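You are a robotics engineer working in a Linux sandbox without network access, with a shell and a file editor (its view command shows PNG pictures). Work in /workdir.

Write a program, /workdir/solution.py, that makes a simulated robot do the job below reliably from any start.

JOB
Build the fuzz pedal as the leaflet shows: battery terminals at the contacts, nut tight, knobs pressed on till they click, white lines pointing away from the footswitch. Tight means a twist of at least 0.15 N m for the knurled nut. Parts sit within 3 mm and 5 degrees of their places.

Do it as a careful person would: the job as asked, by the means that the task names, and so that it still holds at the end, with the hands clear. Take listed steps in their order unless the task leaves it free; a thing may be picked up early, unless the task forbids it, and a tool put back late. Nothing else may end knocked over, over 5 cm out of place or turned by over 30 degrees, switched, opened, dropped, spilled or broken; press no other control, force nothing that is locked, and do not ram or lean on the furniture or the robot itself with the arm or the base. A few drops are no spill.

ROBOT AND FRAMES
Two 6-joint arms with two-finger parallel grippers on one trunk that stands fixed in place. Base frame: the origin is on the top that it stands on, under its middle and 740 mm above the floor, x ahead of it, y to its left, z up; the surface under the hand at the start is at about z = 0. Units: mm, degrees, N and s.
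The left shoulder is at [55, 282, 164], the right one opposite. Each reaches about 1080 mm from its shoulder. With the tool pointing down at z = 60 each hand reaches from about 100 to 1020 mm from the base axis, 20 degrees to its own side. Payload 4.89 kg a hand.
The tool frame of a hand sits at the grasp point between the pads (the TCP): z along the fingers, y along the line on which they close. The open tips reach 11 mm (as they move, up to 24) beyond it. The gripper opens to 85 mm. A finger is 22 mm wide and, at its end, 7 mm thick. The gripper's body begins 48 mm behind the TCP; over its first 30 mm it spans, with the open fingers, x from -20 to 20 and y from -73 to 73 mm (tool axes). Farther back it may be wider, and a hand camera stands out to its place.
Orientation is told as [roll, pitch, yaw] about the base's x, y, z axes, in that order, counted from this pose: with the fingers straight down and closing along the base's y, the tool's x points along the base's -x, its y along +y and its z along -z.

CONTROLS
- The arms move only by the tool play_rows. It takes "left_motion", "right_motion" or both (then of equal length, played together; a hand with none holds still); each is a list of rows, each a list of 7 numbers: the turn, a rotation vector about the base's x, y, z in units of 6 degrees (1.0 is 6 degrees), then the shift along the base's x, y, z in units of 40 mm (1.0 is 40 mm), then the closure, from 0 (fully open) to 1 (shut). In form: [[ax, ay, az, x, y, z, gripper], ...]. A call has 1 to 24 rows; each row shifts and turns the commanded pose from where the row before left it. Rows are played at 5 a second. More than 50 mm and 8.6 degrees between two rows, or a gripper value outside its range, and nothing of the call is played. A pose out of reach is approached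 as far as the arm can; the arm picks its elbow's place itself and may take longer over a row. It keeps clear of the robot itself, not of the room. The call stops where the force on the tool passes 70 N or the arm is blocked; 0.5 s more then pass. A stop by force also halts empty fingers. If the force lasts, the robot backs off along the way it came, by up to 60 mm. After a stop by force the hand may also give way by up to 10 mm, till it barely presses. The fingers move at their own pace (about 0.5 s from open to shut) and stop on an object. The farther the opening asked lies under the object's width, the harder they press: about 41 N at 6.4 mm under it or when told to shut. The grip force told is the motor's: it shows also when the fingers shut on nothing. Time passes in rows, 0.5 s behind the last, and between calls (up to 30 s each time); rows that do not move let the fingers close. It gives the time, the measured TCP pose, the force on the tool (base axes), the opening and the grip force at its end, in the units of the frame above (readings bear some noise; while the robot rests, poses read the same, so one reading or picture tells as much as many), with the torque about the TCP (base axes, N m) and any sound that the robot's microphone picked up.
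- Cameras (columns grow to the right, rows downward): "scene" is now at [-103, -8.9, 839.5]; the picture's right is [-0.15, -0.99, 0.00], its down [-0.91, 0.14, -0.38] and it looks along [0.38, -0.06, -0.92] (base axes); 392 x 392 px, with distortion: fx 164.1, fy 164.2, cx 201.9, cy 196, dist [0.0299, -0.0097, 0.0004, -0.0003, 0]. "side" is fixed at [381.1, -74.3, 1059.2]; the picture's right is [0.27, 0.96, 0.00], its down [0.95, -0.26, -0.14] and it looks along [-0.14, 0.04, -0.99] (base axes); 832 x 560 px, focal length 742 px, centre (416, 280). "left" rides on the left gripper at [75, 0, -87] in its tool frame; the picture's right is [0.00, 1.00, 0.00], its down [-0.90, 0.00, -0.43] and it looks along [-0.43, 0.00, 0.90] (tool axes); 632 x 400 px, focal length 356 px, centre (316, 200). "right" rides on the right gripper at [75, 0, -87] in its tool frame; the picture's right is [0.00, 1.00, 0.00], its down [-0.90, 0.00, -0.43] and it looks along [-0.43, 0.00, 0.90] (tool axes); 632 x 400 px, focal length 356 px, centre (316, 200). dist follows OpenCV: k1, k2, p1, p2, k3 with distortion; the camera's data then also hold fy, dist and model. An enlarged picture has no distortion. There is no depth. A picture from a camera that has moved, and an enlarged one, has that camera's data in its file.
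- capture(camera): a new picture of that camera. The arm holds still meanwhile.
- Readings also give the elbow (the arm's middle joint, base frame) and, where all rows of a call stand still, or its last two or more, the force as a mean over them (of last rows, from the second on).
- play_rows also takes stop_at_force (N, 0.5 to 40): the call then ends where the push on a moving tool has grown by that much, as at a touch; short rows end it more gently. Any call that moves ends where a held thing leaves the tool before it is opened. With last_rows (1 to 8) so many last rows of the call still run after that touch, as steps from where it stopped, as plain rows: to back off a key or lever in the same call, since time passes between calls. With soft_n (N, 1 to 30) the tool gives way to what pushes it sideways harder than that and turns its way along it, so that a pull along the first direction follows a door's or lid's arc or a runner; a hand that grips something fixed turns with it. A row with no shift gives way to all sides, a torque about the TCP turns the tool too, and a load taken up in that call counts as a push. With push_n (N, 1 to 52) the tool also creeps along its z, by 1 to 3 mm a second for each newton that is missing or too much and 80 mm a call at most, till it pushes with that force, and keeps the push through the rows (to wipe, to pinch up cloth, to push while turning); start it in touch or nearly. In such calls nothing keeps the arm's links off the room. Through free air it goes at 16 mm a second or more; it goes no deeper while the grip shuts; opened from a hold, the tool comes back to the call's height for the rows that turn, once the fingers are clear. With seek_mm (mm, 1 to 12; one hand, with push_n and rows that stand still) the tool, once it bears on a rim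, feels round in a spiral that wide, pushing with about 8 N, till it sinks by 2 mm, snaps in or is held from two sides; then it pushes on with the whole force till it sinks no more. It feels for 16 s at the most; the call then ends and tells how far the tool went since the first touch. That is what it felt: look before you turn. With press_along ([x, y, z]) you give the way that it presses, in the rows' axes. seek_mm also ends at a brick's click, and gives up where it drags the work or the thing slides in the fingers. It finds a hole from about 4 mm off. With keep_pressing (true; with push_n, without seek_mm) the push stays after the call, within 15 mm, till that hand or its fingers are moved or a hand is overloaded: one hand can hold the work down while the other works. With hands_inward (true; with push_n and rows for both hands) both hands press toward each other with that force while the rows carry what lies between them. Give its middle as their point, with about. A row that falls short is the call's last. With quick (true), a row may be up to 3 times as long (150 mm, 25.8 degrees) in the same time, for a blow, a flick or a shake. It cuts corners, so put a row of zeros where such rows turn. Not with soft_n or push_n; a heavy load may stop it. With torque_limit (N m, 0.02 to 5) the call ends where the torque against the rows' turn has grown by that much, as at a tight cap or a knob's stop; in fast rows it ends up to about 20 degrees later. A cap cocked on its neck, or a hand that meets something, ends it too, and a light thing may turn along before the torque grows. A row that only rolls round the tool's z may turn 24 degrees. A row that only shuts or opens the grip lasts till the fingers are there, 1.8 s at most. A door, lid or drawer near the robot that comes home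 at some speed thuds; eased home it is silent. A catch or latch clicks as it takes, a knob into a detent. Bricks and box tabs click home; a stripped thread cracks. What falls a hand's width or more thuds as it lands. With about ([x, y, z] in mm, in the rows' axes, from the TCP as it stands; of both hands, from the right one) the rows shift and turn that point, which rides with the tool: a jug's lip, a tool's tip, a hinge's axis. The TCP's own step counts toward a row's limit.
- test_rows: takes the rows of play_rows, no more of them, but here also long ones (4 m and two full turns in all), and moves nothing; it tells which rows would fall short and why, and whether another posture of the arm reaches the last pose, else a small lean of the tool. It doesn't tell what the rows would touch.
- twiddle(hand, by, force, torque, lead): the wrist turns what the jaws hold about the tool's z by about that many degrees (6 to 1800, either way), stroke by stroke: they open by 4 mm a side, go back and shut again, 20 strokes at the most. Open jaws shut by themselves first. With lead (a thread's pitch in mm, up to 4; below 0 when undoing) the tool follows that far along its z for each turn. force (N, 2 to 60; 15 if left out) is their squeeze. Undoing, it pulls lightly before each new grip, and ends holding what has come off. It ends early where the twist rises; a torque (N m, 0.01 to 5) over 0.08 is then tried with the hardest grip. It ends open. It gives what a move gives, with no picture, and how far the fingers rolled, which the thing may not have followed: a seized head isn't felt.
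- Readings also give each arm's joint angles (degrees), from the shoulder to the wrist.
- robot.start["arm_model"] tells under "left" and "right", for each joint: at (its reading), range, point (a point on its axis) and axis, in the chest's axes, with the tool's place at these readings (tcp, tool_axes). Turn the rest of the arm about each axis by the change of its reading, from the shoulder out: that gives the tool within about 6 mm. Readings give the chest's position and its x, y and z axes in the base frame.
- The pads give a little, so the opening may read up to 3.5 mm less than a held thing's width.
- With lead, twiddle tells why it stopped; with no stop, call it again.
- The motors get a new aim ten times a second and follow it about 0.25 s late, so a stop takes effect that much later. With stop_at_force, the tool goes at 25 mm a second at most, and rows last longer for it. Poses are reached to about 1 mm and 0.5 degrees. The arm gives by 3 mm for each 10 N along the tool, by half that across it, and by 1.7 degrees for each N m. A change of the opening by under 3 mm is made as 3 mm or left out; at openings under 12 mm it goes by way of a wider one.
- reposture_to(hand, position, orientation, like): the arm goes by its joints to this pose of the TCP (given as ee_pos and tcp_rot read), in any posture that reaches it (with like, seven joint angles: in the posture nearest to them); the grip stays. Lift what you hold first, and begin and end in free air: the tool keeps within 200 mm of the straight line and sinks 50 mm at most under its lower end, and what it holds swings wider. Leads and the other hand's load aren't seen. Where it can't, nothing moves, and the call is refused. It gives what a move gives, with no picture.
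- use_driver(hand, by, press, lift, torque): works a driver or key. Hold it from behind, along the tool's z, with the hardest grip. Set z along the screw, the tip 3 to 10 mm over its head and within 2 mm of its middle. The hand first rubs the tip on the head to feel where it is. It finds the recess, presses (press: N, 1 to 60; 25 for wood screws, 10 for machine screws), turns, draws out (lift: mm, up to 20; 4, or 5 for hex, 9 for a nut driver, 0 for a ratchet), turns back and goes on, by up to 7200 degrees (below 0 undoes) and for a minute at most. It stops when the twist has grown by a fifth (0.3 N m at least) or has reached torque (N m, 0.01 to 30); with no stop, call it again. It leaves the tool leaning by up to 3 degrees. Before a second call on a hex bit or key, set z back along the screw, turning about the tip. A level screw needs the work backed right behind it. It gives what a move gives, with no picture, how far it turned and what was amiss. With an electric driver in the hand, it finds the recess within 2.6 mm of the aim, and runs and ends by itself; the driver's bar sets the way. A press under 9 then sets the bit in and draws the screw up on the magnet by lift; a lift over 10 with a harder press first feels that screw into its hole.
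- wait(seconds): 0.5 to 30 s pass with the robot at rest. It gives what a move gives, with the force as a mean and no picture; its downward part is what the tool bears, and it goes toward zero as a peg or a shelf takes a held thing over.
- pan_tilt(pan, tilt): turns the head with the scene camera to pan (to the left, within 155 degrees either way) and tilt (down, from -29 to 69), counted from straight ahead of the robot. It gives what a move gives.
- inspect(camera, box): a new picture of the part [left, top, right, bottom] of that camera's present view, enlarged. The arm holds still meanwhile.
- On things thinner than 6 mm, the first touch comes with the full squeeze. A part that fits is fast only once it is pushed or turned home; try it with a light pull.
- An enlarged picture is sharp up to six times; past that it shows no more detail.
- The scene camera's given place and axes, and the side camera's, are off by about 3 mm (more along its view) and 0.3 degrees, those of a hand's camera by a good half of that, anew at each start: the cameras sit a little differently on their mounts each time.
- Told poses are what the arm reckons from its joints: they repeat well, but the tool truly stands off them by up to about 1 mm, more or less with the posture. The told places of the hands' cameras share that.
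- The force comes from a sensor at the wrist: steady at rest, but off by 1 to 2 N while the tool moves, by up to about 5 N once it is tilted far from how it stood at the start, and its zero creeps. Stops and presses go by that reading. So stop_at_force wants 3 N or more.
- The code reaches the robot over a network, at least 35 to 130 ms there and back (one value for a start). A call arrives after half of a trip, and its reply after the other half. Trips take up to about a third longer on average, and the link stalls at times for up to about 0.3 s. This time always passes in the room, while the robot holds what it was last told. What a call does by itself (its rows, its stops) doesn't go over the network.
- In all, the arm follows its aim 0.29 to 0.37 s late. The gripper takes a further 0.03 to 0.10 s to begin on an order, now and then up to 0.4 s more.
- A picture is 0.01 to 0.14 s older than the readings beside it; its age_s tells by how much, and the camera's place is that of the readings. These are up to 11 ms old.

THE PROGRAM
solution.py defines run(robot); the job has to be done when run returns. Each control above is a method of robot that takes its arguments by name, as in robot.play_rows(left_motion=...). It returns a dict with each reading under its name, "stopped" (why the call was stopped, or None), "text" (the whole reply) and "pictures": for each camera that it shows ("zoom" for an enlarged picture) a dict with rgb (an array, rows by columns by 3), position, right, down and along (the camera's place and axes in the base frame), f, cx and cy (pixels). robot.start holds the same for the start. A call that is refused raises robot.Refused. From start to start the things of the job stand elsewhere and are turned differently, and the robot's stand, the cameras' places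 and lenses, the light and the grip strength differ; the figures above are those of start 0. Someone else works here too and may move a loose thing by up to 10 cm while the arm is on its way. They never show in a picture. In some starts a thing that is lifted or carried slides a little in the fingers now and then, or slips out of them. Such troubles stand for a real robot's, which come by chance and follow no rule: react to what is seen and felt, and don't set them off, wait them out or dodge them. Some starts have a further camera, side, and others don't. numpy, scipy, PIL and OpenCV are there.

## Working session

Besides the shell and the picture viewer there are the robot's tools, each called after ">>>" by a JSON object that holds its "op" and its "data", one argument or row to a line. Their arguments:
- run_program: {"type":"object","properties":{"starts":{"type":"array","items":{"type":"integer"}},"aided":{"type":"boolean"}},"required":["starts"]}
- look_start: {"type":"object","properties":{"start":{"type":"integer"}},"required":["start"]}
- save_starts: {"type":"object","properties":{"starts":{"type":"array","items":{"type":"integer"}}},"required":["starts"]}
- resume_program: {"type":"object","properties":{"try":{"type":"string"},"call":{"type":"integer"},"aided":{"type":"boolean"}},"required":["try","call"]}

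Start 0 reads:
clock: 0.0
left_ee_pos: [597.3, 266.4, 247.9]
left_tcp_rot: [0.0, 0.0, 0.0]
left_contact_force: [0.0, 0.0, 0.0]
left_ft_torque: [0.0, 0.0, 0.0]
left_width: 85.2
left_gripper_force: 0.0
left_joint angles: [2.1, 8.4, 0.0, 95.6, 104.0, 90.0, 2.1]
left_elbow: [122.1, 411.1, 584.2]
right_ee_pos: [526.5, -305.4, 295.5]
right_tcp_rot: [0.0, 0.0, 0.0]
right_contact_force: [0.0, 0.0, 0.0]
right_ft_torque: [0.0, 0.0, 0.0]
right_width: 85.2
right_gripper_force: 0.1
right_joint angles: [-2.4, -3.7, 0.0, 101.1, 97.4, 90.0, -2.4]
right_elbow: [33.0, -411.8, 588.0]
chest position: [0.1, 0.0, 164.1]
chest axes: [[1.0, 0.0, 0.0], [0.0, 1.0, 0.0], [0.0, 0.0, 1.0]]
head pan, tilt: [-8.9, 67.4]
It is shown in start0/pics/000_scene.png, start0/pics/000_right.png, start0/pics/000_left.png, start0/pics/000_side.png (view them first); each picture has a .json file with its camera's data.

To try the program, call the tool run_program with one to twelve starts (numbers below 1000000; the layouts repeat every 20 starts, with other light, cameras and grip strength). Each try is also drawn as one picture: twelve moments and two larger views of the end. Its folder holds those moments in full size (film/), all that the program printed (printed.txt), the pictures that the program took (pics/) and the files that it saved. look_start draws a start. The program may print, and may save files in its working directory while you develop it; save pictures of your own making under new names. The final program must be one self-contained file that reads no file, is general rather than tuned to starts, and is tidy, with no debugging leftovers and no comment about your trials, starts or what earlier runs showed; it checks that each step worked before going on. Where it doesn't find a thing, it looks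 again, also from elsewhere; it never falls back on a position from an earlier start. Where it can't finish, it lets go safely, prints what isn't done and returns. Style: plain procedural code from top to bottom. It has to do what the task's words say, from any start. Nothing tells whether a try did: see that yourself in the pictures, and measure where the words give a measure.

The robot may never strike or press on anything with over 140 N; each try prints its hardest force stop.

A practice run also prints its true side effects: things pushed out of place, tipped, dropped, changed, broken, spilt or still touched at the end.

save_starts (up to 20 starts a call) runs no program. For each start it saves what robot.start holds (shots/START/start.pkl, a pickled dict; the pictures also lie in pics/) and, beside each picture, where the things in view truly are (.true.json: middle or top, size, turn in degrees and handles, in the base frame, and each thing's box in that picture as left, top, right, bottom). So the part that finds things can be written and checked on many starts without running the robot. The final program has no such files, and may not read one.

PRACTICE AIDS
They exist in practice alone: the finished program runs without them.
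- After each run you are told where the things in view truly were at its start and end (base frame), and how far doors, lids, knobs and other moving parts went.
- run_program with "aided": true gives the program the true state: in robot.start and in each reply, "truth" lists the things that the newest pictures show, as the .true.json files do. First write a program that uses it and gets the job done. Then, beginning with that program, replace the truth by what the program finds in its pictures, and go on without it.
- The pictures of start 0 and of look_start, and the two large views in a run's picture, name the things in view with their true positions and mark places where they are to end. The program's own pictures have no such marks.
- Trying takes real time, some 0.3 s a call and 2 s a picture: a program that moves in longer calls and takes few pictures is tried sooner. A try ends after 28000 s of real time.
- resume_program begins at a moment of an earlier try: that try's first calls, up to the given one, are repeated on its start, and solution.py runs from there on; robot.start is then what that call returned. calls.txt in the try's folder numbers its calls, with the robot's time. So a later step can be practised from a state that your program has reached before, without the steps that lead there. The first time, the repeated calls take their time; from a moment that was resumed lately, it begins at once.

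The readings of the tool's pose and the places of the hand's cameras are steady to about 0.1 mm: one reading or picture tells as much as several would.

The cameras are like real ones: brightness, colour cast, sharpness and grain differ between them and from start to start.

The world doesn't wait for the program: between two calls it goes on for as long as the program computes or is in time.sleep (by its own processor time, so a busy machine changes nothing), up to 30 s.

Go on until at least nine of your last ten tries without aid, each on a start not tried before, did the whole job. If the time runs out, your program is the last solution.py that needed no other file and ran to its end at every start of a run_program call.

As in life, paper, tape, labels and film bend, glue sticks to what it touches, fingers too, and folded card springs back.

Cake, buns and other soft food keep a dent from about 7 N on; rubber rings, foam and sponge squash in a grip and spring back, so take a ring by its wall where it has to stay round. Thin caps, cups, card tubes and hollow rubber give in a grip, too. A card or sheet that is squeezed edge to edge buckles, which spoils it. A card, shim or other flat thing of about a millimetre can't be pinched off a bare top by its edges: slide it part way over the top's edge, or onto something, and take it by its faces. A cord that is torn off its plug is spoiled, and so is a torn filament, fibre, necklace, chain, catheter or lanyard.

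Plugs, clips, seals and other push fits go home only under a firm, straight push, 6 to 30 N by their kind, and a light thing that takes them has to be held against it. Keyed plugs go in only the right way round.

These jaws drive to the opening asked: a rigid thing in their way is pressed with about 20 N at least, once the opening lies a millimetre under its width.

```bash
cd /workdir; ls -laR . | head -60; cat start0/pics/*.json; nproc; python3 -c "import cv2, scipy, numpy; print(cv2.__version__, scipy.__version__, numpy.__version__)"
```

```text
.:
total 16
drwxr-xr-x  4 agent agent 4096 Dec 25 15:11 .
drwxr-xr-x 22 root  root  4096 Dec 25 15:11 ..
drwxr-xr-x  2 agent agent 4096 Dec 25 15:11 pics
drwxr-xr-x  3 agent agent 4096 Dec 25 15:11 start0

./pics:
total 8
drwxr-xr-x 2 agent agent 4096 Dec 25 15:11 .
drwxr-xr-x 4 agent agent 4096 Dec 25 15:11 ..

./start0:
total 12
drwxr-xr-x 3 agent agent 4096 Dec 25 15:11 .
drwxr-xr-x 4 agent agent 4096 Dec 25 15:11 ..
drwxr-xr-x 2 agent agent 4096 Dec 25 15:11 pics

./start0/pics:
total 1448
drwxr-xr-x 2 agent agent   4096 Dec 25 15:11 .
drwxr-xr-x 3 agent agent   4096 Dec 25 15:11 ..
-rw-r--r-- 1 agent agent    193 Jan  1  1970 000_left.json
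-rw-r--r-- 1 agent agent 273770 Jan  1  1970 000_left.png
-rw-r--r-- 1 agent agent    195 Jan  1  1970 000_right.json
-rw-r--r-- 1 agent agent 323077 Jan  1  1970 000_right.png
-rw-r--r-- 1 agent agent    273 Jan  1  1970 000_scene.json
-rw-r--r-- 1 agent agent 225180 Jan  1  1970 000_scene.png
-rw-r--r-- 1 agent agent    194 Jan  1  1970 000_side.json
-rw-r--r-- 1 agent agent 633376 Jan  1  1970 000_side.png
{"position": [522.0, 265.9, 336.1], "right": [-0.0005, 1.0, -0.0012], "down": [0.9022, 0.0009, 0.4313], "along": [0.4313, -0.0009, -0.9022], "f": 355.9, "cx": 316.0, "cy": 200.0, "age_s": 0.04}{"position": [451.1, -305.1, 382.8], "right": [-0.0005, 1.0, -0.0005], "down": [0.9026, 0.0007, 0.4305], "along": [0.4305, -0.0003, -0.9026], "f": 355.9, "cx": 316.0, "cy": 200.0, "age_s": 0.029}{"position": [-103.0, -8.9, 839.5], "right": [-0.155, -0.9879, 0.0], "down": [-0.912, 0.1431, -0.3843], "along": [0.3797, -0.0596, -0.9232], "f": 164.1, "cx": 201.9, "cy": 196.0, "fy": 164.2, "dist": [0.0299, -0.0097, 0.0004, -0.0003, 0], "model": "radial", "age_s": 0.024}{"position": [381.1, -74.3, 1059.2], "right": [0.265, 0.9643, 0.0], "down": [0.9542, -0.2622, -0.1438], "along": [-0.1386, 0.0381, -0.9896], "f": 741.8, "cx": 416.0, "cy": 280.0, "age_s": 0.046}2
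4.12.0 1.16.1 2.3.5
```

View /workdir/start0/pics/000_scene.png

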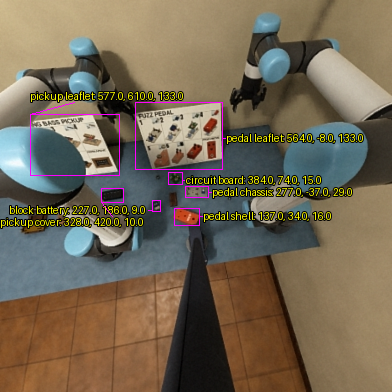

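View /workdir/start0/pics/000_right.png

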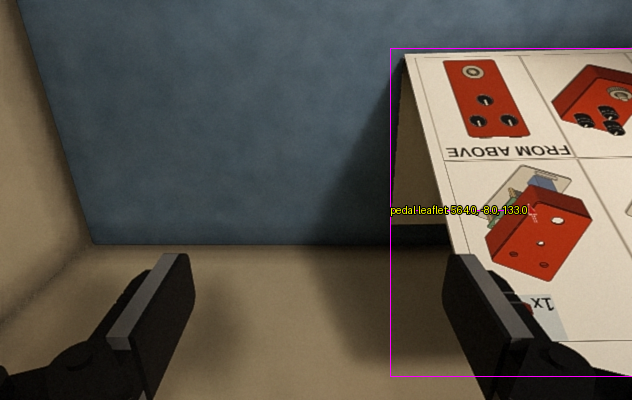

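View /workdir/start0/pics/000_left.png

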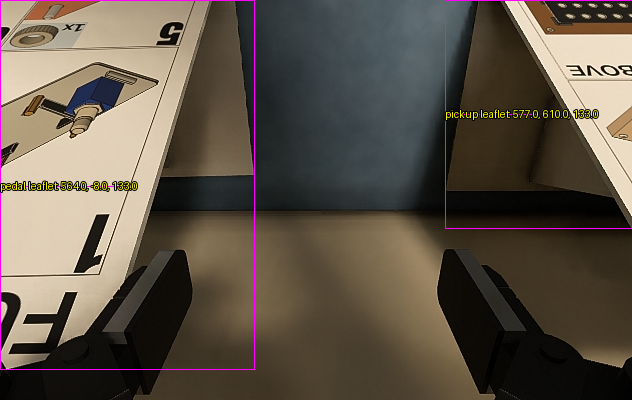

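View /workdir/start0/pics/000_side.png

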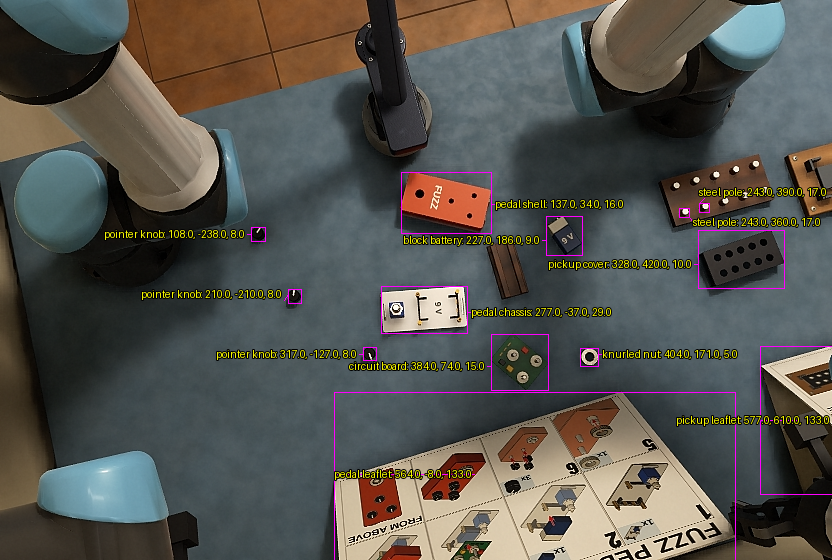

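>>> {"op": "save_starts", "data": {
  "starts": [0,1,2,3,4,5,6,7,8,9,10,11,12,13,14,15,16,17,18,19]
}}

```text
shots/0: start.pkl, pics/000_scene.true.json, pics/000_right.true.json, pics/000_left.true.json, pics/000_side.true.json
shots/1: start.pkl, pics/000_scene.true.json, pics/000_right.true.json, pics/000_left.true.json, pics/000_side.true.json
shots/2: start.pkl, pics/000_scene.true.json, pics/000_right.true.json, pics/000_left.true.json, pics/000_side.true.json
shots/3: start.pkl, pics/000_scene.true.json, pics/000_right.true.json, pics/000_left.true.json, pics/000_side.true.json
shots/4: start.pkl, pics/000_scene.true.json, pics/000_right.true.json, pics/000_left.true.json, pics/000_side.true.json
shots/5: start.pkl, pics/000_scene.true.json, pics/000_right.true.json, pics/000_left.true.json, pics/000_side.true.json
shots/6: start.pkl, pics/000_scene.true.json, pics/000_right.true.json, pics/000_left.true.json, pics/000_side.true.json
shots/7: start.pkl, pics/000_scene.true.json, pics/000_right.true.json, pics/000_left.true.json, pics/000_side.true.json
shots/8: start.pkl, pics/000_scene.true.json, pics/000_right.true.json, pics/000_left.true.json, pics/000_side.true.json
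shots/9: start.pkl, pics/000_scene.true.json, pics/000_right.true.json, pics/000_left.true.json, pics/000_side.true.json
shots/10: start.pkl, pics/000_scene.true.json, pics/000_right.true.json, pics/000_left.true.json, pics/000_side.true.json
shots/11: start.pkl, pics/000_scene.true.json, pics/000_right.true.json, pics/000_left.true.json, pics/000_side.true.json
shots/12: start.pkl, pics/000_scene.true.json, pics/000_right.true.json, pics/000_left.true.json, pics/000_side.true.json
shots/13: start.pkl, pics/000_scene.true.json, pics/000_right.true.json, pics/000_left.true.json, pics/000_side.true.json
shots/14: start.pkl, pics/000_scene.true.json, pics/000_right.true.json, pics/000_left.true.json, pics/000_side.true.json
shots/15: start.pkl, pics/000_scene.true.json, pics/000_right.true.json, pics/000_left.true.json, pics/000_side.true.json
shots/16: start.pkl, pics/000_scene.true.json, pics/000_right.true.json, pics/000_left.true.json, pics/000_side.true.json
shots/17: start.pkl, pics/000_scene.true.json, pics/000_right.true.json, pics/000_left.true.json, pics/000_side.true.json
shots/18: start.pkl, pics/000_scene.true.json, pics/000_right.true.json, pics/000_left.true.json, pics/000_side.true.json
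shots/19: start.pkl, pics/000_scene.true.json, pics/000_right.true.json, pics/000_left.true.json, pics/000_side.true.json
```

```bash
cd /workdir; ls shots/0 shots/0/pics; cat shots/0/pics/000_side.true.json; echo; python3 -c "
import pickle
s=pickle.load(open('shots/0/start.pkl','rb'))
for k,v in s.items():
    if k=='pictures':
        for c,p in v.items(): print(c,{a:(b if a!='rgb' else b.shape) for a,b in p.items()})
    else: print(k,':',v)
"
```

```text
shots/0:
pics
start.pkl

shots/0/pics:
000_left.json
000_left.png
000_left.true.json
000_right.json
000_right.png
000_right.true.json
000_scene.json
000_scene.png
000_scene.true.json
000_side.json
000_side.png
000_side.true.json
{"time_s": 0.0, "things": [{"name": "pedal chassis", "centre": [277.0, -37.0, 29.0], "size": [58.0, 120.0, 58.0], "yaw": -11.0, "tilt": 0, "foot_top_z": [0.0, 58.0], "box": [381, 286, 467, 333]}, {"name": "block battery", "centre": [227.0, 186.0, 9.0], "size": [26.0, 51.0, 18.0], "yaw": 108.0, "tilt": 0, "foot_top_z": [0.0, 18.0], "box": [546, 216, 582, 255]}, {"name": "circuit board", "centre": [384.0, 74.0, 15.0], "size": [50.0, 66.0, 29.0], "yaw": -56.0, "tilt": 0, "foot_top_z": [0.0, 29.0], "box": [491, 334, 548, 390]}, {"name": "pedal shell", "centre": [137.0, 34.0, 16.0], "size": [58.0, 120.0, 33.0], "yaw": -29.0, "tilt": 0, "foot_top_z": [0.0, 33.0], "box": [401, 172, 491, 233]}, {"name": "knurled nut", "centre": [404.0, 171.0, 5.0], "size": [24.0, 24.0, 9.0], "yaw": 60.0, "tilt": 0, "foot_top_z": [0.0, 9.0], "box": [580, 348, 598, 366]}, {"name": "pointer knob", "centre": [108.0, -238.0, 8.0], "size": [17.0, 17.0, 16.0], "yaw": 43.0, "tilt": 0, "foot_top_z": [0.0, 17.0], "box": [251, 227, 265, 241]}, {"name": "pointer knob", "centre": [210.0, -210.0, 8.0], "size": [17.0, 17.0, 16.0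], "yaw": 67.0, "tilt": 0, "foot_top_z": [0.0, 17.0], "box": [288, 289, 301, 303]}, {"name": "pointer knob", "centre": [317.0, -127.0, 8.0], "size": [17.0, 17.0, 16.0], "yaw": -83.0, "tilt": 0, "foot_top_z": [0.0, 17.0], "box": [363, 347, 376, 360]}, {"name": "pedal leaflet", "centre": [564.0, -8.0, 133.0], "size": [420.0, 193.0, 265.0], "yaw": -89.0, "tilt": 0, "foot_top_z": [0.0, 265.0], "box": [334, 392, 735, 560]}, {"name": "pickup leaflet", "centre": [577.0, 610.0, 133.0], "size": [420.0, 193.0, 265.0], "yaw": -90.0, "tilt": 0, "foot_top_z": [0.0, 265.0], "box": [760, 346, 832, 494]}, {"name": "pickup cover", "centre": [328.0, 420.0, 10.0], "size": [105.0, 51.0, 21.0], "yaw": -87.0, "tilt": 0, "foot_top_z": [0.0, 21.0], "box": [698, 230, 784, 288]}, {"name": "steel pole", "centre": [243.0, 360.0, 17.0], "size": [10.0, 10.0, 17.0], "yaw": -90.0, "tilt": 0, "foot_top_z": [8.0, 25.0], "box": [679, 208, 689, 217]}, {"name": "steel pole", "centre": [243.0, 390.0, 17.0], "size": [10.0, 10.0, 17.0], "yaw": -90.0, "tilt": 0, "foot_top_z": [8.0, 25.0], "box": [699, 203, 709, 212]}]}
stopped : None
text : clock: 0.0
left_ee_pos: [597.3, 266.4, 247.9]
left_tcp_rot: [0.0, 0.0, 0.0]
left_contact_force: [0.0, 0.0, 0.0]
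left_ft_torque: [0.0, 0.0, 0.0]
left_width: 85.2
left_gripper_force: 0.0
left_joint angles: [2.1, 8.4, 0.0, 95.6, 104.0, 90.0, 2.1]
left_elbow: [122.1, 411.1, 584.2]
right_ee_pos: [526.5, -305.4, 295.5]
right_tcp_rot: [0.0, 0.0, 0.0]
right_contact_force: [0.0, 0.0, 0.0]
right_ft_torque: [0.0, 0.0, 0.0]
right_width: 85.2
right_gripper_force: 0.1
right_joint angles: [-2.4, -3.7, 0.0, 101.1, 97.4, 90.0, -2.4]
right_elbow: [33.0, -411.8, 588.0]
chest position: [0.1, 0.0, 164.1]
chest axes: [[1.0, 0.0, 0.0], [0.0, 1.0, 0.0], [0.0, 0.0, 1.0]]
head pan, tilt: [-8.9, 67.4]
clock : 0.0
left_ee_pos : [597.3, 266.4, 247.9]
left_tcp_rot : [0.0, 0.0, 0.0]
left_contact_force : [0.0, 0.0, 0.0]
left_ft_torque : [0.0, 0.0, 0.0]
left_width : 85.2
left_gripper_force : 0.0
left_joint angles : [2.1, 8.4, 0.0, 95.6, 104.0, 90.0, 2.1]
left_elbow : [122.1, 411.1, 584.2]
right_ee_pos : [526.5, -305.4, 295.5]
right_tcp_rot : [0.0, 0.0, 0.0]
right_contact_force : [0.0, 0.0, 0.0]
right_ft_torque : [0.0, 0.0, 0.0]
right_width : 85.2
right_gripper_force : 0.1
right_joint angles : [-2.4, -3.7, 0.0, 101.1, 97.4, 90.0, -2.4]
right_elbow : [33.0, -411.8, 588.0]
chest position : [0.1, 0.0, 164.1]
chest axes : [[1.0, 0.0, 0.0], [0.0, 1.0, 0.0], [0.0, 0.0, 1.0]]
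head pan, tilt : [-8.9, 67.4]
scene {'position': array([-103. ,   -8.9,  839.5]), 'right': array([-0.155 , -0.9879,  0.    ]), 'down': array([-0.912 ,  0.1431, -0.3843]), 'along': array([ 0.3797, -0.0596, -0.9232]), 'f': 164.1, 'cx': 201.9, 'cy': 196.0, 'fy': 164.2, 'dist': array([ 0.0299, -0.0097,  0.0004, -0.0003,  0.    ]), 'model': 'radial', 'age_s': 0.024, 'rgb': (392, 392, 3)}
right {'position': array([ 451.1, -305.1,  382.8]), 'right': array([-5.e-04,  1.e+00, -5.e-04]), 'down': array([9.026e-01, 7.000e-04, 4.305e-01]), 'along': array([ 4.305e-01, -3.000e-04, -9.026e-01]), 'f': 355.9, 'cx': 316.0, 'cy': 200.0, 'age_s': 0.029, 'rgb': (400, 632, 3)}
left {'position': array([522. , 265.9, 336.1]), 'right': array([-5.0e-04,  1.0e+00, -1.2e-03]), 'down': array([9.022e-01, 9.000e-04, 4.313e-01]), 'along': array([ 4.313e-01, -9.000e-04, -9.022e-01]), 'f': 355.9, 'cx': 316.0, 'cy': 200.0, 'age_s': 0.04, 'rgb': (400, 632, 3)}
side {'position': array([ 381.1,  -74.3, 1059.2]), 'right': array([0.265 , 0.9643, 0.    ]), 'down': array([ 0.9542, -0.2622, -0.1438]), 'along': array([-0.1386,  0.0381, -0.9896]), 'f': 741.8, 'cx': 416.0, 'cy': 280.0, 'age_s': 0.046, 'rgb': (560, 832, 3)}
arm_model : {'left': {'at': [2.07, 8.41, 0.0, 95.55, 103.97, 89.98, 2.08], 'range': [[-170.0, 170.0], [-95.0, 112.0], [0.0, 0.0], [2.0, 164.0], [-66.0, 273.0], [-170.0, 170.0], [-175.0, 175.0]], 'point': [[60.0, 420.0, 0.0], [55.0, 282.1, 0.0], [55.0, 282.1, 0.0], [121.9, 410.8, 420.5], [502.0, 397.0, 325.9], [497.4, 270.1, 325.9], [597.4, 266.5, 225.9]], 'axis': [[0.0, 0.0, -1.0], [0.0361, 0.9993, 0.0], [0.0, 0.0, 0.0], [0.0361, 0.9993, 0.0], [-0.0361, -0.9993, 0.0], [0.9993, -0.0361, 0.0002], [-0.0002, 0.0004, 1.0]], 'slides': [False, False, False, False, False, False, False], 'tcp': [597.4, 266.4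, 83.9], 'tool_axes': [[-1.0, -0.0002, -0.0002], [-0.0002, 1.0, -0.0004], [0.0002, -0.0004, -1.0]]}, 'right': {'at': [-2.4, -3.67, 0.0, 101.08, 97.37, 89.98, -2.4], 'range': [[-170.0, 170.0], [-95.0, 112.0], [0.0, 0.0], [2.0, 164.0], [-66.0, 273.0], [-170.0, 170.0], [-175.0, 175.0]], 'point': [[60.0, -420.0, 0.0], [65.8, -282.1, 0.0], [65.8, -282.1, 0.0], [33.1, -411.9, 424.2], [421.5, -428.1, 373.6], [426.8, -301.2, 373.6], [526.6, -305.4, 273.5]], 'axis': [[0.0, 0.0, 1.0], [0.0418, 0.9991, 0.0], [0.0, 0.0, 0.0], [0.0418, 0.9991, 0.0], [-0.0418, -0.9991, 0.0], [-0.9991, 0.0418, 0.0008], [-0.0008, 0.0004, -1.0]], 'slides': [False, False, False, False, False, False, False], 'tcp': [526.5, -305.3, 131.5], 'tool_axes': [[-1.0, -0.0001, 0.0008], [-0.0001, 1.0, 0.0004], [-0.0008, 0.0004, -1.0]]}}
```

```bash
cd /workdir; python3 -c "
import pickle,json,glob
for i in range(20):
    s=pickle.load(open(f'shots/{i}/start.pkl','rb'))
    T={}
    for f in glob.glob(f'shots/{i}/pics/*.true.json'):
        for t in json.load(open(f))['things']:
            T[(t['name'],tuple(t['centre']))]=t
    print('==',i,list(s['pictures']),s['left_ee_pos'],s['right_ee_pos'],s['head pan, tilt'],s['chest position'], s['pictures']['side']['position'])
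    for k in sorted(T):
        t=T[k]
        if 'steel' in t['name']: continue
        print('   ',t['name'],t['centre'],t['size'],t['yaw'],t['tilt'])
"
python3 -c "
from PIL import Image
ims=[Image.open(f'/workdir/shots/{i}/pics/000_side.png') for i in range(20)]
for k in range(0,20,4):
    W=Image.new('RGB',(1664,1120))
    for j in range(4): W.paste(ims[k+j],((j%2)*832,(j//2)*560))
    W.save(f'/workdir/pics/side{k}.png')
"
```

```text
== 0 ['scene', 'right', 'left', 'side'] [597.3, 266.4, 247.9] [526.5, -305.4, 295.5] [-8.9, 67.4] [0.1, 0.0, 164.1] [ 381.1  -74.3 1059.2]
    block battery [227.0, 186.0, 9.0] [26.0, 51.0, 18.0] 108.0 0
    circuit board [384.0, 74.0, 15.0] [50.0, 66.0, 29.0] -56.0 0
    knurled nut [404.0, 171.0, 5.0] [24.0, 24.0, 9.0] 60.0 0
    pedal chassis [277.0, -37.0, 29.0] [58.0, 120.0, 58.0] -11.0 0
    pedal leaflet [564.0, -8.0, 133.0] [420.0, 193.0, 265.0] -89.0 0
    pedal shell [137.0, 34.0, 16.0] [58.0, 120.0, 33.0] -29.0 0
    pickup cover [328.0, 420.0, 10.0] [105.0, 51.0, 21.0] -87.0 0
    pickup leaflet [577.0, 610.0, 133.0] [420.0, 193.0, 265.0] -90.0 0
    pointer knob [108.0, -238.0, 8.0] [17.0, 17.0, 16.0] 43.0 0
    pointer knob [210.0, -210.0, 8.0] [17.0, 17.0, 16.0] 67.0 0
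    pointer knob [317.0, -127.0, 8.0] [17.0, 17.0, 16.0] -83.0 0Traceback (most recent call last):
  File "<string>", line 9, in <module>
    print('==',i,list(s['pictures']),s['left_ee_pos'],s['right_ee_pos'],s['head pan, tilt'],s['chest position'], s['pictures']['side']['position'])
                                                                        ~^^^^^^^^^^^^^^^^^^
KeyError: 'head pan, tilt'
```

```bash
cd /workdir; python3 -c "
import pickle,json,glob
for i in range(20):
    s=pickle.load(open(f'shots/{i}/start.pkl','rb'))
    T={}
    for f in glob.glob(f'shots/{i}/pics/*.true.json'):
        for t in json.load(open(f))['things']:
            T[(t['name'],tuple(t['centre']))]=t
    print('==',i,list(s['pictures']),s['left_ee_pos'],s['right_ee_pos'],s.get('head pan, tilt'),s['chest position'], s['pictures']['side']['position'],s['pictures']['scene']['position'])
    print('  ','; '.join(f\"{T[k]['name']} {[int(x) for x in T[k]['centre']]} {T[k]['yaw']:.0f}\" for k in sorted(T) if 'steel' not in k[0]))
"

```

```text
== 0 ['scene', 'right', 'left', 'side'] [597.3, 266.4, 247.9] [526.5, -305.4, 295.5] [-8.9, 67.4] [0.1, 0.0, 164.1] [ 381.1  -74.3 1059.2] [-103.    -8.9  839.5]
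   block battery [227, 186, 9] 108; circuit board [384, 74, 15] -56; knurled nut [404, 171, 5] 60; pedal chassis [277, -37, 29] -11; pedal leaflet [564, -8, 133] -89; pedal shell [137, 34, 16] -29; pickup cover [328, 420, 10] -87; pickup leaflet [577, 610, 133] -90; pointer knob [108, -238, 8] 43; pointer knob [210, -210, 8] 67; pointer knob [317, -127, 8] -83
== 1 ['scene', 'right', 'left', 'side'] [594.3, 242.9, 293.9] [483.1, -283.7, 347.5] None [0.1, 0.0, 164.2] [-6.000e-01 -2.689e+02  9.976e+02] [398.4 822.7 357.4]
   block battery [161, 146, 9] -68; circuit board [327, 163, 15] -133; knurled nut [417, 37, 5] -118; pedal chassis [217, -62, 29] -146; pedal leaflet [624, -132, 133] -89; pedal shell [415, -75, 16] -29; pickup cover [378, 370, 10] -87; pickup leaflet [627, 560, 133] -90; pointer knob [196, -315, 8] -154; pointer knob [234, -170, 8] 164; pointer knob [417, -223, 8] 58
== 2 ['scene', 'right', 'left', 'side'] [658.7, 327.8, 292.1] [580.6, -269.6, 280.2] None [0.0, -0.0, 164.3] [  95.5  -54.5 1117.5] [415.  568.2 924.1]
   block battery [333, 178, 9] -79; circuit board [220, -89, 22] 131; knurled nut [357, 55, 5] 7; pedal chassis [449, 113, 29] -160; pedal leaflet [631, -75, 133] -89; pedal shell [362, -332, 16] -169; pickup cover [378, 370, 10] -87; pickup leaflet [627, 560, 133] -90; pointer knob [223, -352, 8] -62; pointer knob [248, -223, 8] 22; pointer knob [301, -185, 8] -15
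== 3 ['scene', 'right', 'left', 'side'] [660.8, 396.8, 288.9] [549.9, -110.0, 327.6] None [0.0, 0.1, 164.0] [ -65.   -41.6 1399.8] [462.9 924.5 544.8]
   block battery [159, 101, 9] -52; circuit board [411, 224, 15] -88; knurled nut [220, 300, 5] 92; pedal chassis [415, -68, 29] -79; pedal leaflet [627, 20, 133] -90; pedal shell [178, -135, 16] -95; pickup cover [378, 470, 10] -87; pickup leaflet [627, 660, 133] -90; pointer knob [267, -121, 8] -106; pointer knob [300, -77, 8] -11; pointer knob [519, -224, 8] 143
== 4 ['scene', 'right', 'left', 'side'] [557.0, 67.1, 305.4] [462.0, -410.4, 256.4] None [0.1, 0.1, 164.1] [ -61.2 -116.   979.8] [ 51.9 742.2 356.6]
   block battery [289, 192, 9] 141; board rest [303, 95, 8] -90; circuit board [376, -139, 15] 3; knurled nut [366, 251, 5] -110; pedal chassis [187, -138, 29] 135; pedal leaflet [635, -14, 133] -90; pedal shell [375, -9, 16] 151; pointer knob [290, -207, 8] -133; pointer knob [334, -218, 8] -35; pointer knob [403, -332, 8] -94
== 5 ['scene', 'right', 'left', 'side'] [531.7, 178.6, 243.7] [600.4, -230.4, 340.1] None [0.1, 0.1, 163.9] [  94.7  -44.3 1038.9] [430.3 789.8 375.7]
   block battery [159, 210, 9] -139; board rest [231, 132, 8] -79; circuit board [217, 97, 26] -27; knurled nut [328, 152, 5] 150; pedal chassis [181, 0, 29] 84; pedal leaflet [608, -36, 133] -88; pedal shell [329, -107, 16] -125; pickup cover [378, 470, 10] -87; pointer knob [153, -112, 8] 52; pointer knob [206, -311, 8] 178; pointer knob [309, -324, 8] 180
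== 6 ['scene', 'right', 'left', 'side'] [549.6, 287.2, 318.6] [611.1, -285.6, 281.8] None [0.1, 0.1, 164.0] [ 417.5  -38.4 1017.7] [ 97.3 756.3 375.5]
   block battery [167, 99, 9] -157; board rest [373, 56, 8] -114; circuit board [358, 91, 26] 157; knurled nut [381, 182, 5] 10; pedal chassis [362, -55, 29] -116; pedal leaflet [554, 64, 133] -88; pedal shell [168, -145, 16] -53; pickup cover [378, 420, 10] -87; pickup leaflet [627, 610, 133] -90; pointer knob [360, -186, 8] 75; pointer knob [363, -313, 8] 92; pointer knob [441, -209, 8] -166
== 7 ['scene', 'right', 'left', 'side'] [536.2, 165.7, 258.3] [522.3, -378.0, 299.9] None [0.1, -0.2, 164.1] [ 394.3  -62.6 1039.7] [160.9 626.1 688.7]
   block battery [201, 165, 9] -49; board rest [303, 45, 8] -90; circuit board [421, 210, 15] 64; knurled nut [340, -23, 5] 92; pedal chassis [393, -126, 29] -78; pedal leaflet [596, -15, 133] -94; pedal shell [242, -63, 16] 100; pickup cover [378, 370, 10] -87; pointer knob [151, -294, 8] -23; pointer knob [266, -223, 8] -3; pointer knob [373, -254, 8] 132
== 8 ['scene', 'right', 'left', 'side'] [467.8, 81.6, 353.6] [511.7, -323.7, 272.5] None [-0.0, 0.0, 163.9] [-154.4  -30.3 1358.5] [375.9 748.8 404.6]
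   block battery [251, 149, 9] -17; board rest [203, 45, 8] -90; circuit board [103, 93, 15] -163; knurled nut [326, 1, 5] 97; pedal chassis [257, -87, 29] 57; pedal leaflet [514, -32, 133] -94; pedal shell [6, -125, 16] -120; pointer knob [109, -108, 8] 174; pointer knob [194, -185, 8] 64; pointer knob [252, -198, 8] 23
== 9 ['scene', 'right', 'left', 'side'] [473.0, -40.0, 255.4] [334.6, -336.6, 348.9] None [-0.1, 0.1, 164.1] [  63.6   11.4 1064.5] [184.  795.1 514. ]
   block battery [275, 245, 9] 103; board rest [303, 145, 8] -90; circuit board [160, -130, 15] 16; knurled nut [513, 234, 5] -105; pedal chassis [149, -253, 29] -88; pedal leaflet [578, -19, 133] -97; pedal shell [320, 27, 16] -170; pointer knob [276, -85, 8] -110; pointer knob [312, -206, 8] 15; pointer knob [414, -95, 8] 84
== 10 ['scene', 'right', 'left', 'side'] [548.4, 117.6, 310.7] [565.2, -324.7, 304.2] None [-0.1, -0.1, 163.9] [  72.  -141.7 1002.1] [453.1 696.1 420. ]
   block battery [342, 112, 9] 143; board rest [303, 45, 8] -90; circuit board [293, 143, 15] -166; knurled nut [463, 78, 5] -19; pedal chassis [232, -97, 29] -32; pedal leaflet [583, -195, 133] -91; pedal shell [69, -206, 16] 55; pickup cover [378, 370, 10] -87; pointer knob [331, -293, 8] 50; pointer knob [379, -129, 8] 54; pointer knob [382, -356, 8] -40
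== 11 ['scene', 'right', 'left', 'side'] [524.0, 387.1, 306.4] [585.3, -151.0, 334.2] None [-0.2, 0.0, 164.2] [  -3.7  -99.2 1005.9] [379.4 990.1 341.1]
   block battery [51, 213, 9] -162; circuit board [411, 146, 15] 25; knurled nut [422, 243, 5] -66; pedal chassis [197, 38, 29] 16; pedal leaflet [581, 88, 133] -85; pedal shell [402, 28, 16] -5; pickup cover [378, 470, 10] -87; pickup leaflet [627, 660, 133] -90; pointer knob [280, -21, 8] 173; pointer knob [289, -90, 8] -162; pointer knob [320, -133, 8] 1
== 12 ['scene', 'right', 'left', 'side'] [592.2, 277.9, 307.7] [591.7, -317.4, 322.4] None [-0.1, 0.1, 164.0] [-146.5  578.2  650.3] [571.6 805.3 425.1]
   block battery [256, 276, 9] 11; board rest [303, 145, 8] -90; circuit board [307, -158, 26] 97; knurled nut [310, 276, 5] -124; pedal chassis [441, 14, 29] 58; pedal leaflet [627, 82, 133] -88; pedal shell [182, -25, 16] 32; pickup cover [378, 470, 10] -87; pickup leaflet [626, 660, 133] -90; pointer knob [179, -178, 8] 157; pointer knob [488, -206, 8] 156
== 13 ['scene', 'right', 'left', 'side'] [507.9, 384.8, 248.9] [590.2, -84.1, 299.3] None [0.1, -0.1, 164.0] [  21.5  122.1 1018.4] [371.7 917.6 366.5]
   block battery [117, 175, 9] -124; circuit board [294, 326, 15] -178; knurled nut [271, 220, 5] -8; pedal chassis [228, 43, 29] 64; pedal leaflet [533, 27, 133] -91; pedal shell [119, -103, 16] -71; pickup cover [278, 470, 10] -87; pickup leaflet [527, 660, 133] -90; pointer knob [130, -224, 8] 59; pointer knob [183, -177, 8] -87; pointer knob [226, -124, 8] 126; pole holder [173, 470, 7] -90
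== 14 ['scene', 'right', 'left', 'side'] [605.2, 223.1, 309.2] [513.2, -227.2, 284.9] None [-0.2, -0.0, 164.0] [-203.9 1202.7 1090.3] [ 267.1 1122.8  543.6]
   block battery [294, 185, 9] 136; circuit board [252, -17, 22] 29; knurled nut [319, 85, 5] -150; pedal chassis [348, -74, 29] 178; pedal leaflet [533, 34, 133] -94; pedal shell [429, -289, 16] 91; pickup cover [328, 420, 10] -87; pickup leaflet [577, 610, 133] -90; pointer knob [105, -55, 8] -29; pointer knob [260, -101, 8] 37; pointer knob [385, -192, 8] -87
== 15 ['scene', 'right', 'left', 'side'] [474.5, 7.1, 293.5] [449.2, -422.7, 339.7] None [0.0, -0.0, 163.9] [-104.8  -38.2 1055.9] [-172.5 1475.1  736. ]
   block battery [225, 276, 9] -169; board rest [253, 95, 8] -90; circuit board [316, 171, 15] -13; knurled nut [293, 22, 5] -170; pedal chassis [157, -196, 29] 2; pedal leaflet [549, -23, 133] -97; pedal shell [343, -159, 16] 108; pointer knob [219, -218, 8] -109; pointer knob [233, -174, 8] 170; pointer knob [272, -312, 8] 9
== 16 ['scene', 'right', 'left', 'side'] [531.3, 179.7, 279.5] [530.9, -181.5, 320.9] None [-0.0, 0.0, 164.1] [ -72.   -78.5 1002.9] [386.2 800.1 386.5]
   block battery [247, 274, 9] -62; board rest [303, 95, 8] -90; circuit board [163, 157, 15] 117; knurled nut [435, 88, 5] -9; pedal chassis [132, -28, 29] -25; pedal leaflet [629, 4, 133] -89; pedal shell [337, -276, 16] -157; pickup cover [378, 420, 10] -87; pointer knob [216, -154, 8] 52; pointer knob [322, -50, 8] 49; pointer knob [471, -270, 8] -57
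== 17 ['scene', 'right', 'left', 'side'] [536.3, 164.5, 317.3] [515.7, -221.4, 259.0] [-11.0, 68.8] [-0.2, -0.1, 163.8] [ 90.1 632.1 670.8] [-105.2  -10.7  838.2]
   block battery [105, 94, 9] -39; board rest [303, 45, 8] -90; circuit board [428, 136, 15] -165; knurled nut [425, 214, 5] 95; pedal chassis [142, -110, 29] -4; pedal leaflet [586, -94, 133] -88; pedal shell [224, -363, 16] 12; pickup cover [378, 370, 10] -87; pointer knob [276, -18, 8] 51; pointer knob [312, -144, 8] -55; pointer knob [420, -113, 8] -75
== 18 ['scene', 'right', 'left', 'side'] [517.9, 305.5, 316.1] [629.7, -240.9, 249.4] None [0.1, 0.1, 164.0] [ 421.1   97.8 1040.7] [ 12.4 814.5 380. ]
   block battery [295, 225, 9] 148; board rest [303, 145, 8] -90; circuit board [364, -97, 15] 175; knurled nut [403, 260, 5] -45; pedal chassis [333, 55, 29] 72; pedal leaflet [614, 111, 133] -87; pedal shell [136, 77, 16] -118; pickup cover [378, 470, 10] -87; pointer knob [269, -145, 8] 17; pointer knob [269, -50, 8] 62; pointer knob [414, -36, 8] 98
== 19 ['scene', 'right', 'left', 'side'] [574.9, 298.0, 293.4] [528.9, -186.8, 334.7] None [-0.1, -0.1, 163.9] [ -51.4 -167.2 1091.4] [236.8 850.4 401.2]
   block battery [216, -7, 9] 97; circuit board [264, -151, 15] -88; knurled nut [339, 84, 5] 107; pedal chassis [176, 137, 29] 72; pedal leaflet [508, -152, 133] -87; pedal shell [244, -403, 16] -160; pickup cover [328, 370, 10] -87; pickup leaflet [577, 560, 133] -90; pointer knob [134, -172, 8] -24; pointer knob [308, -58, 8] 94; pointer knob [329, -210, 8] -83
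```

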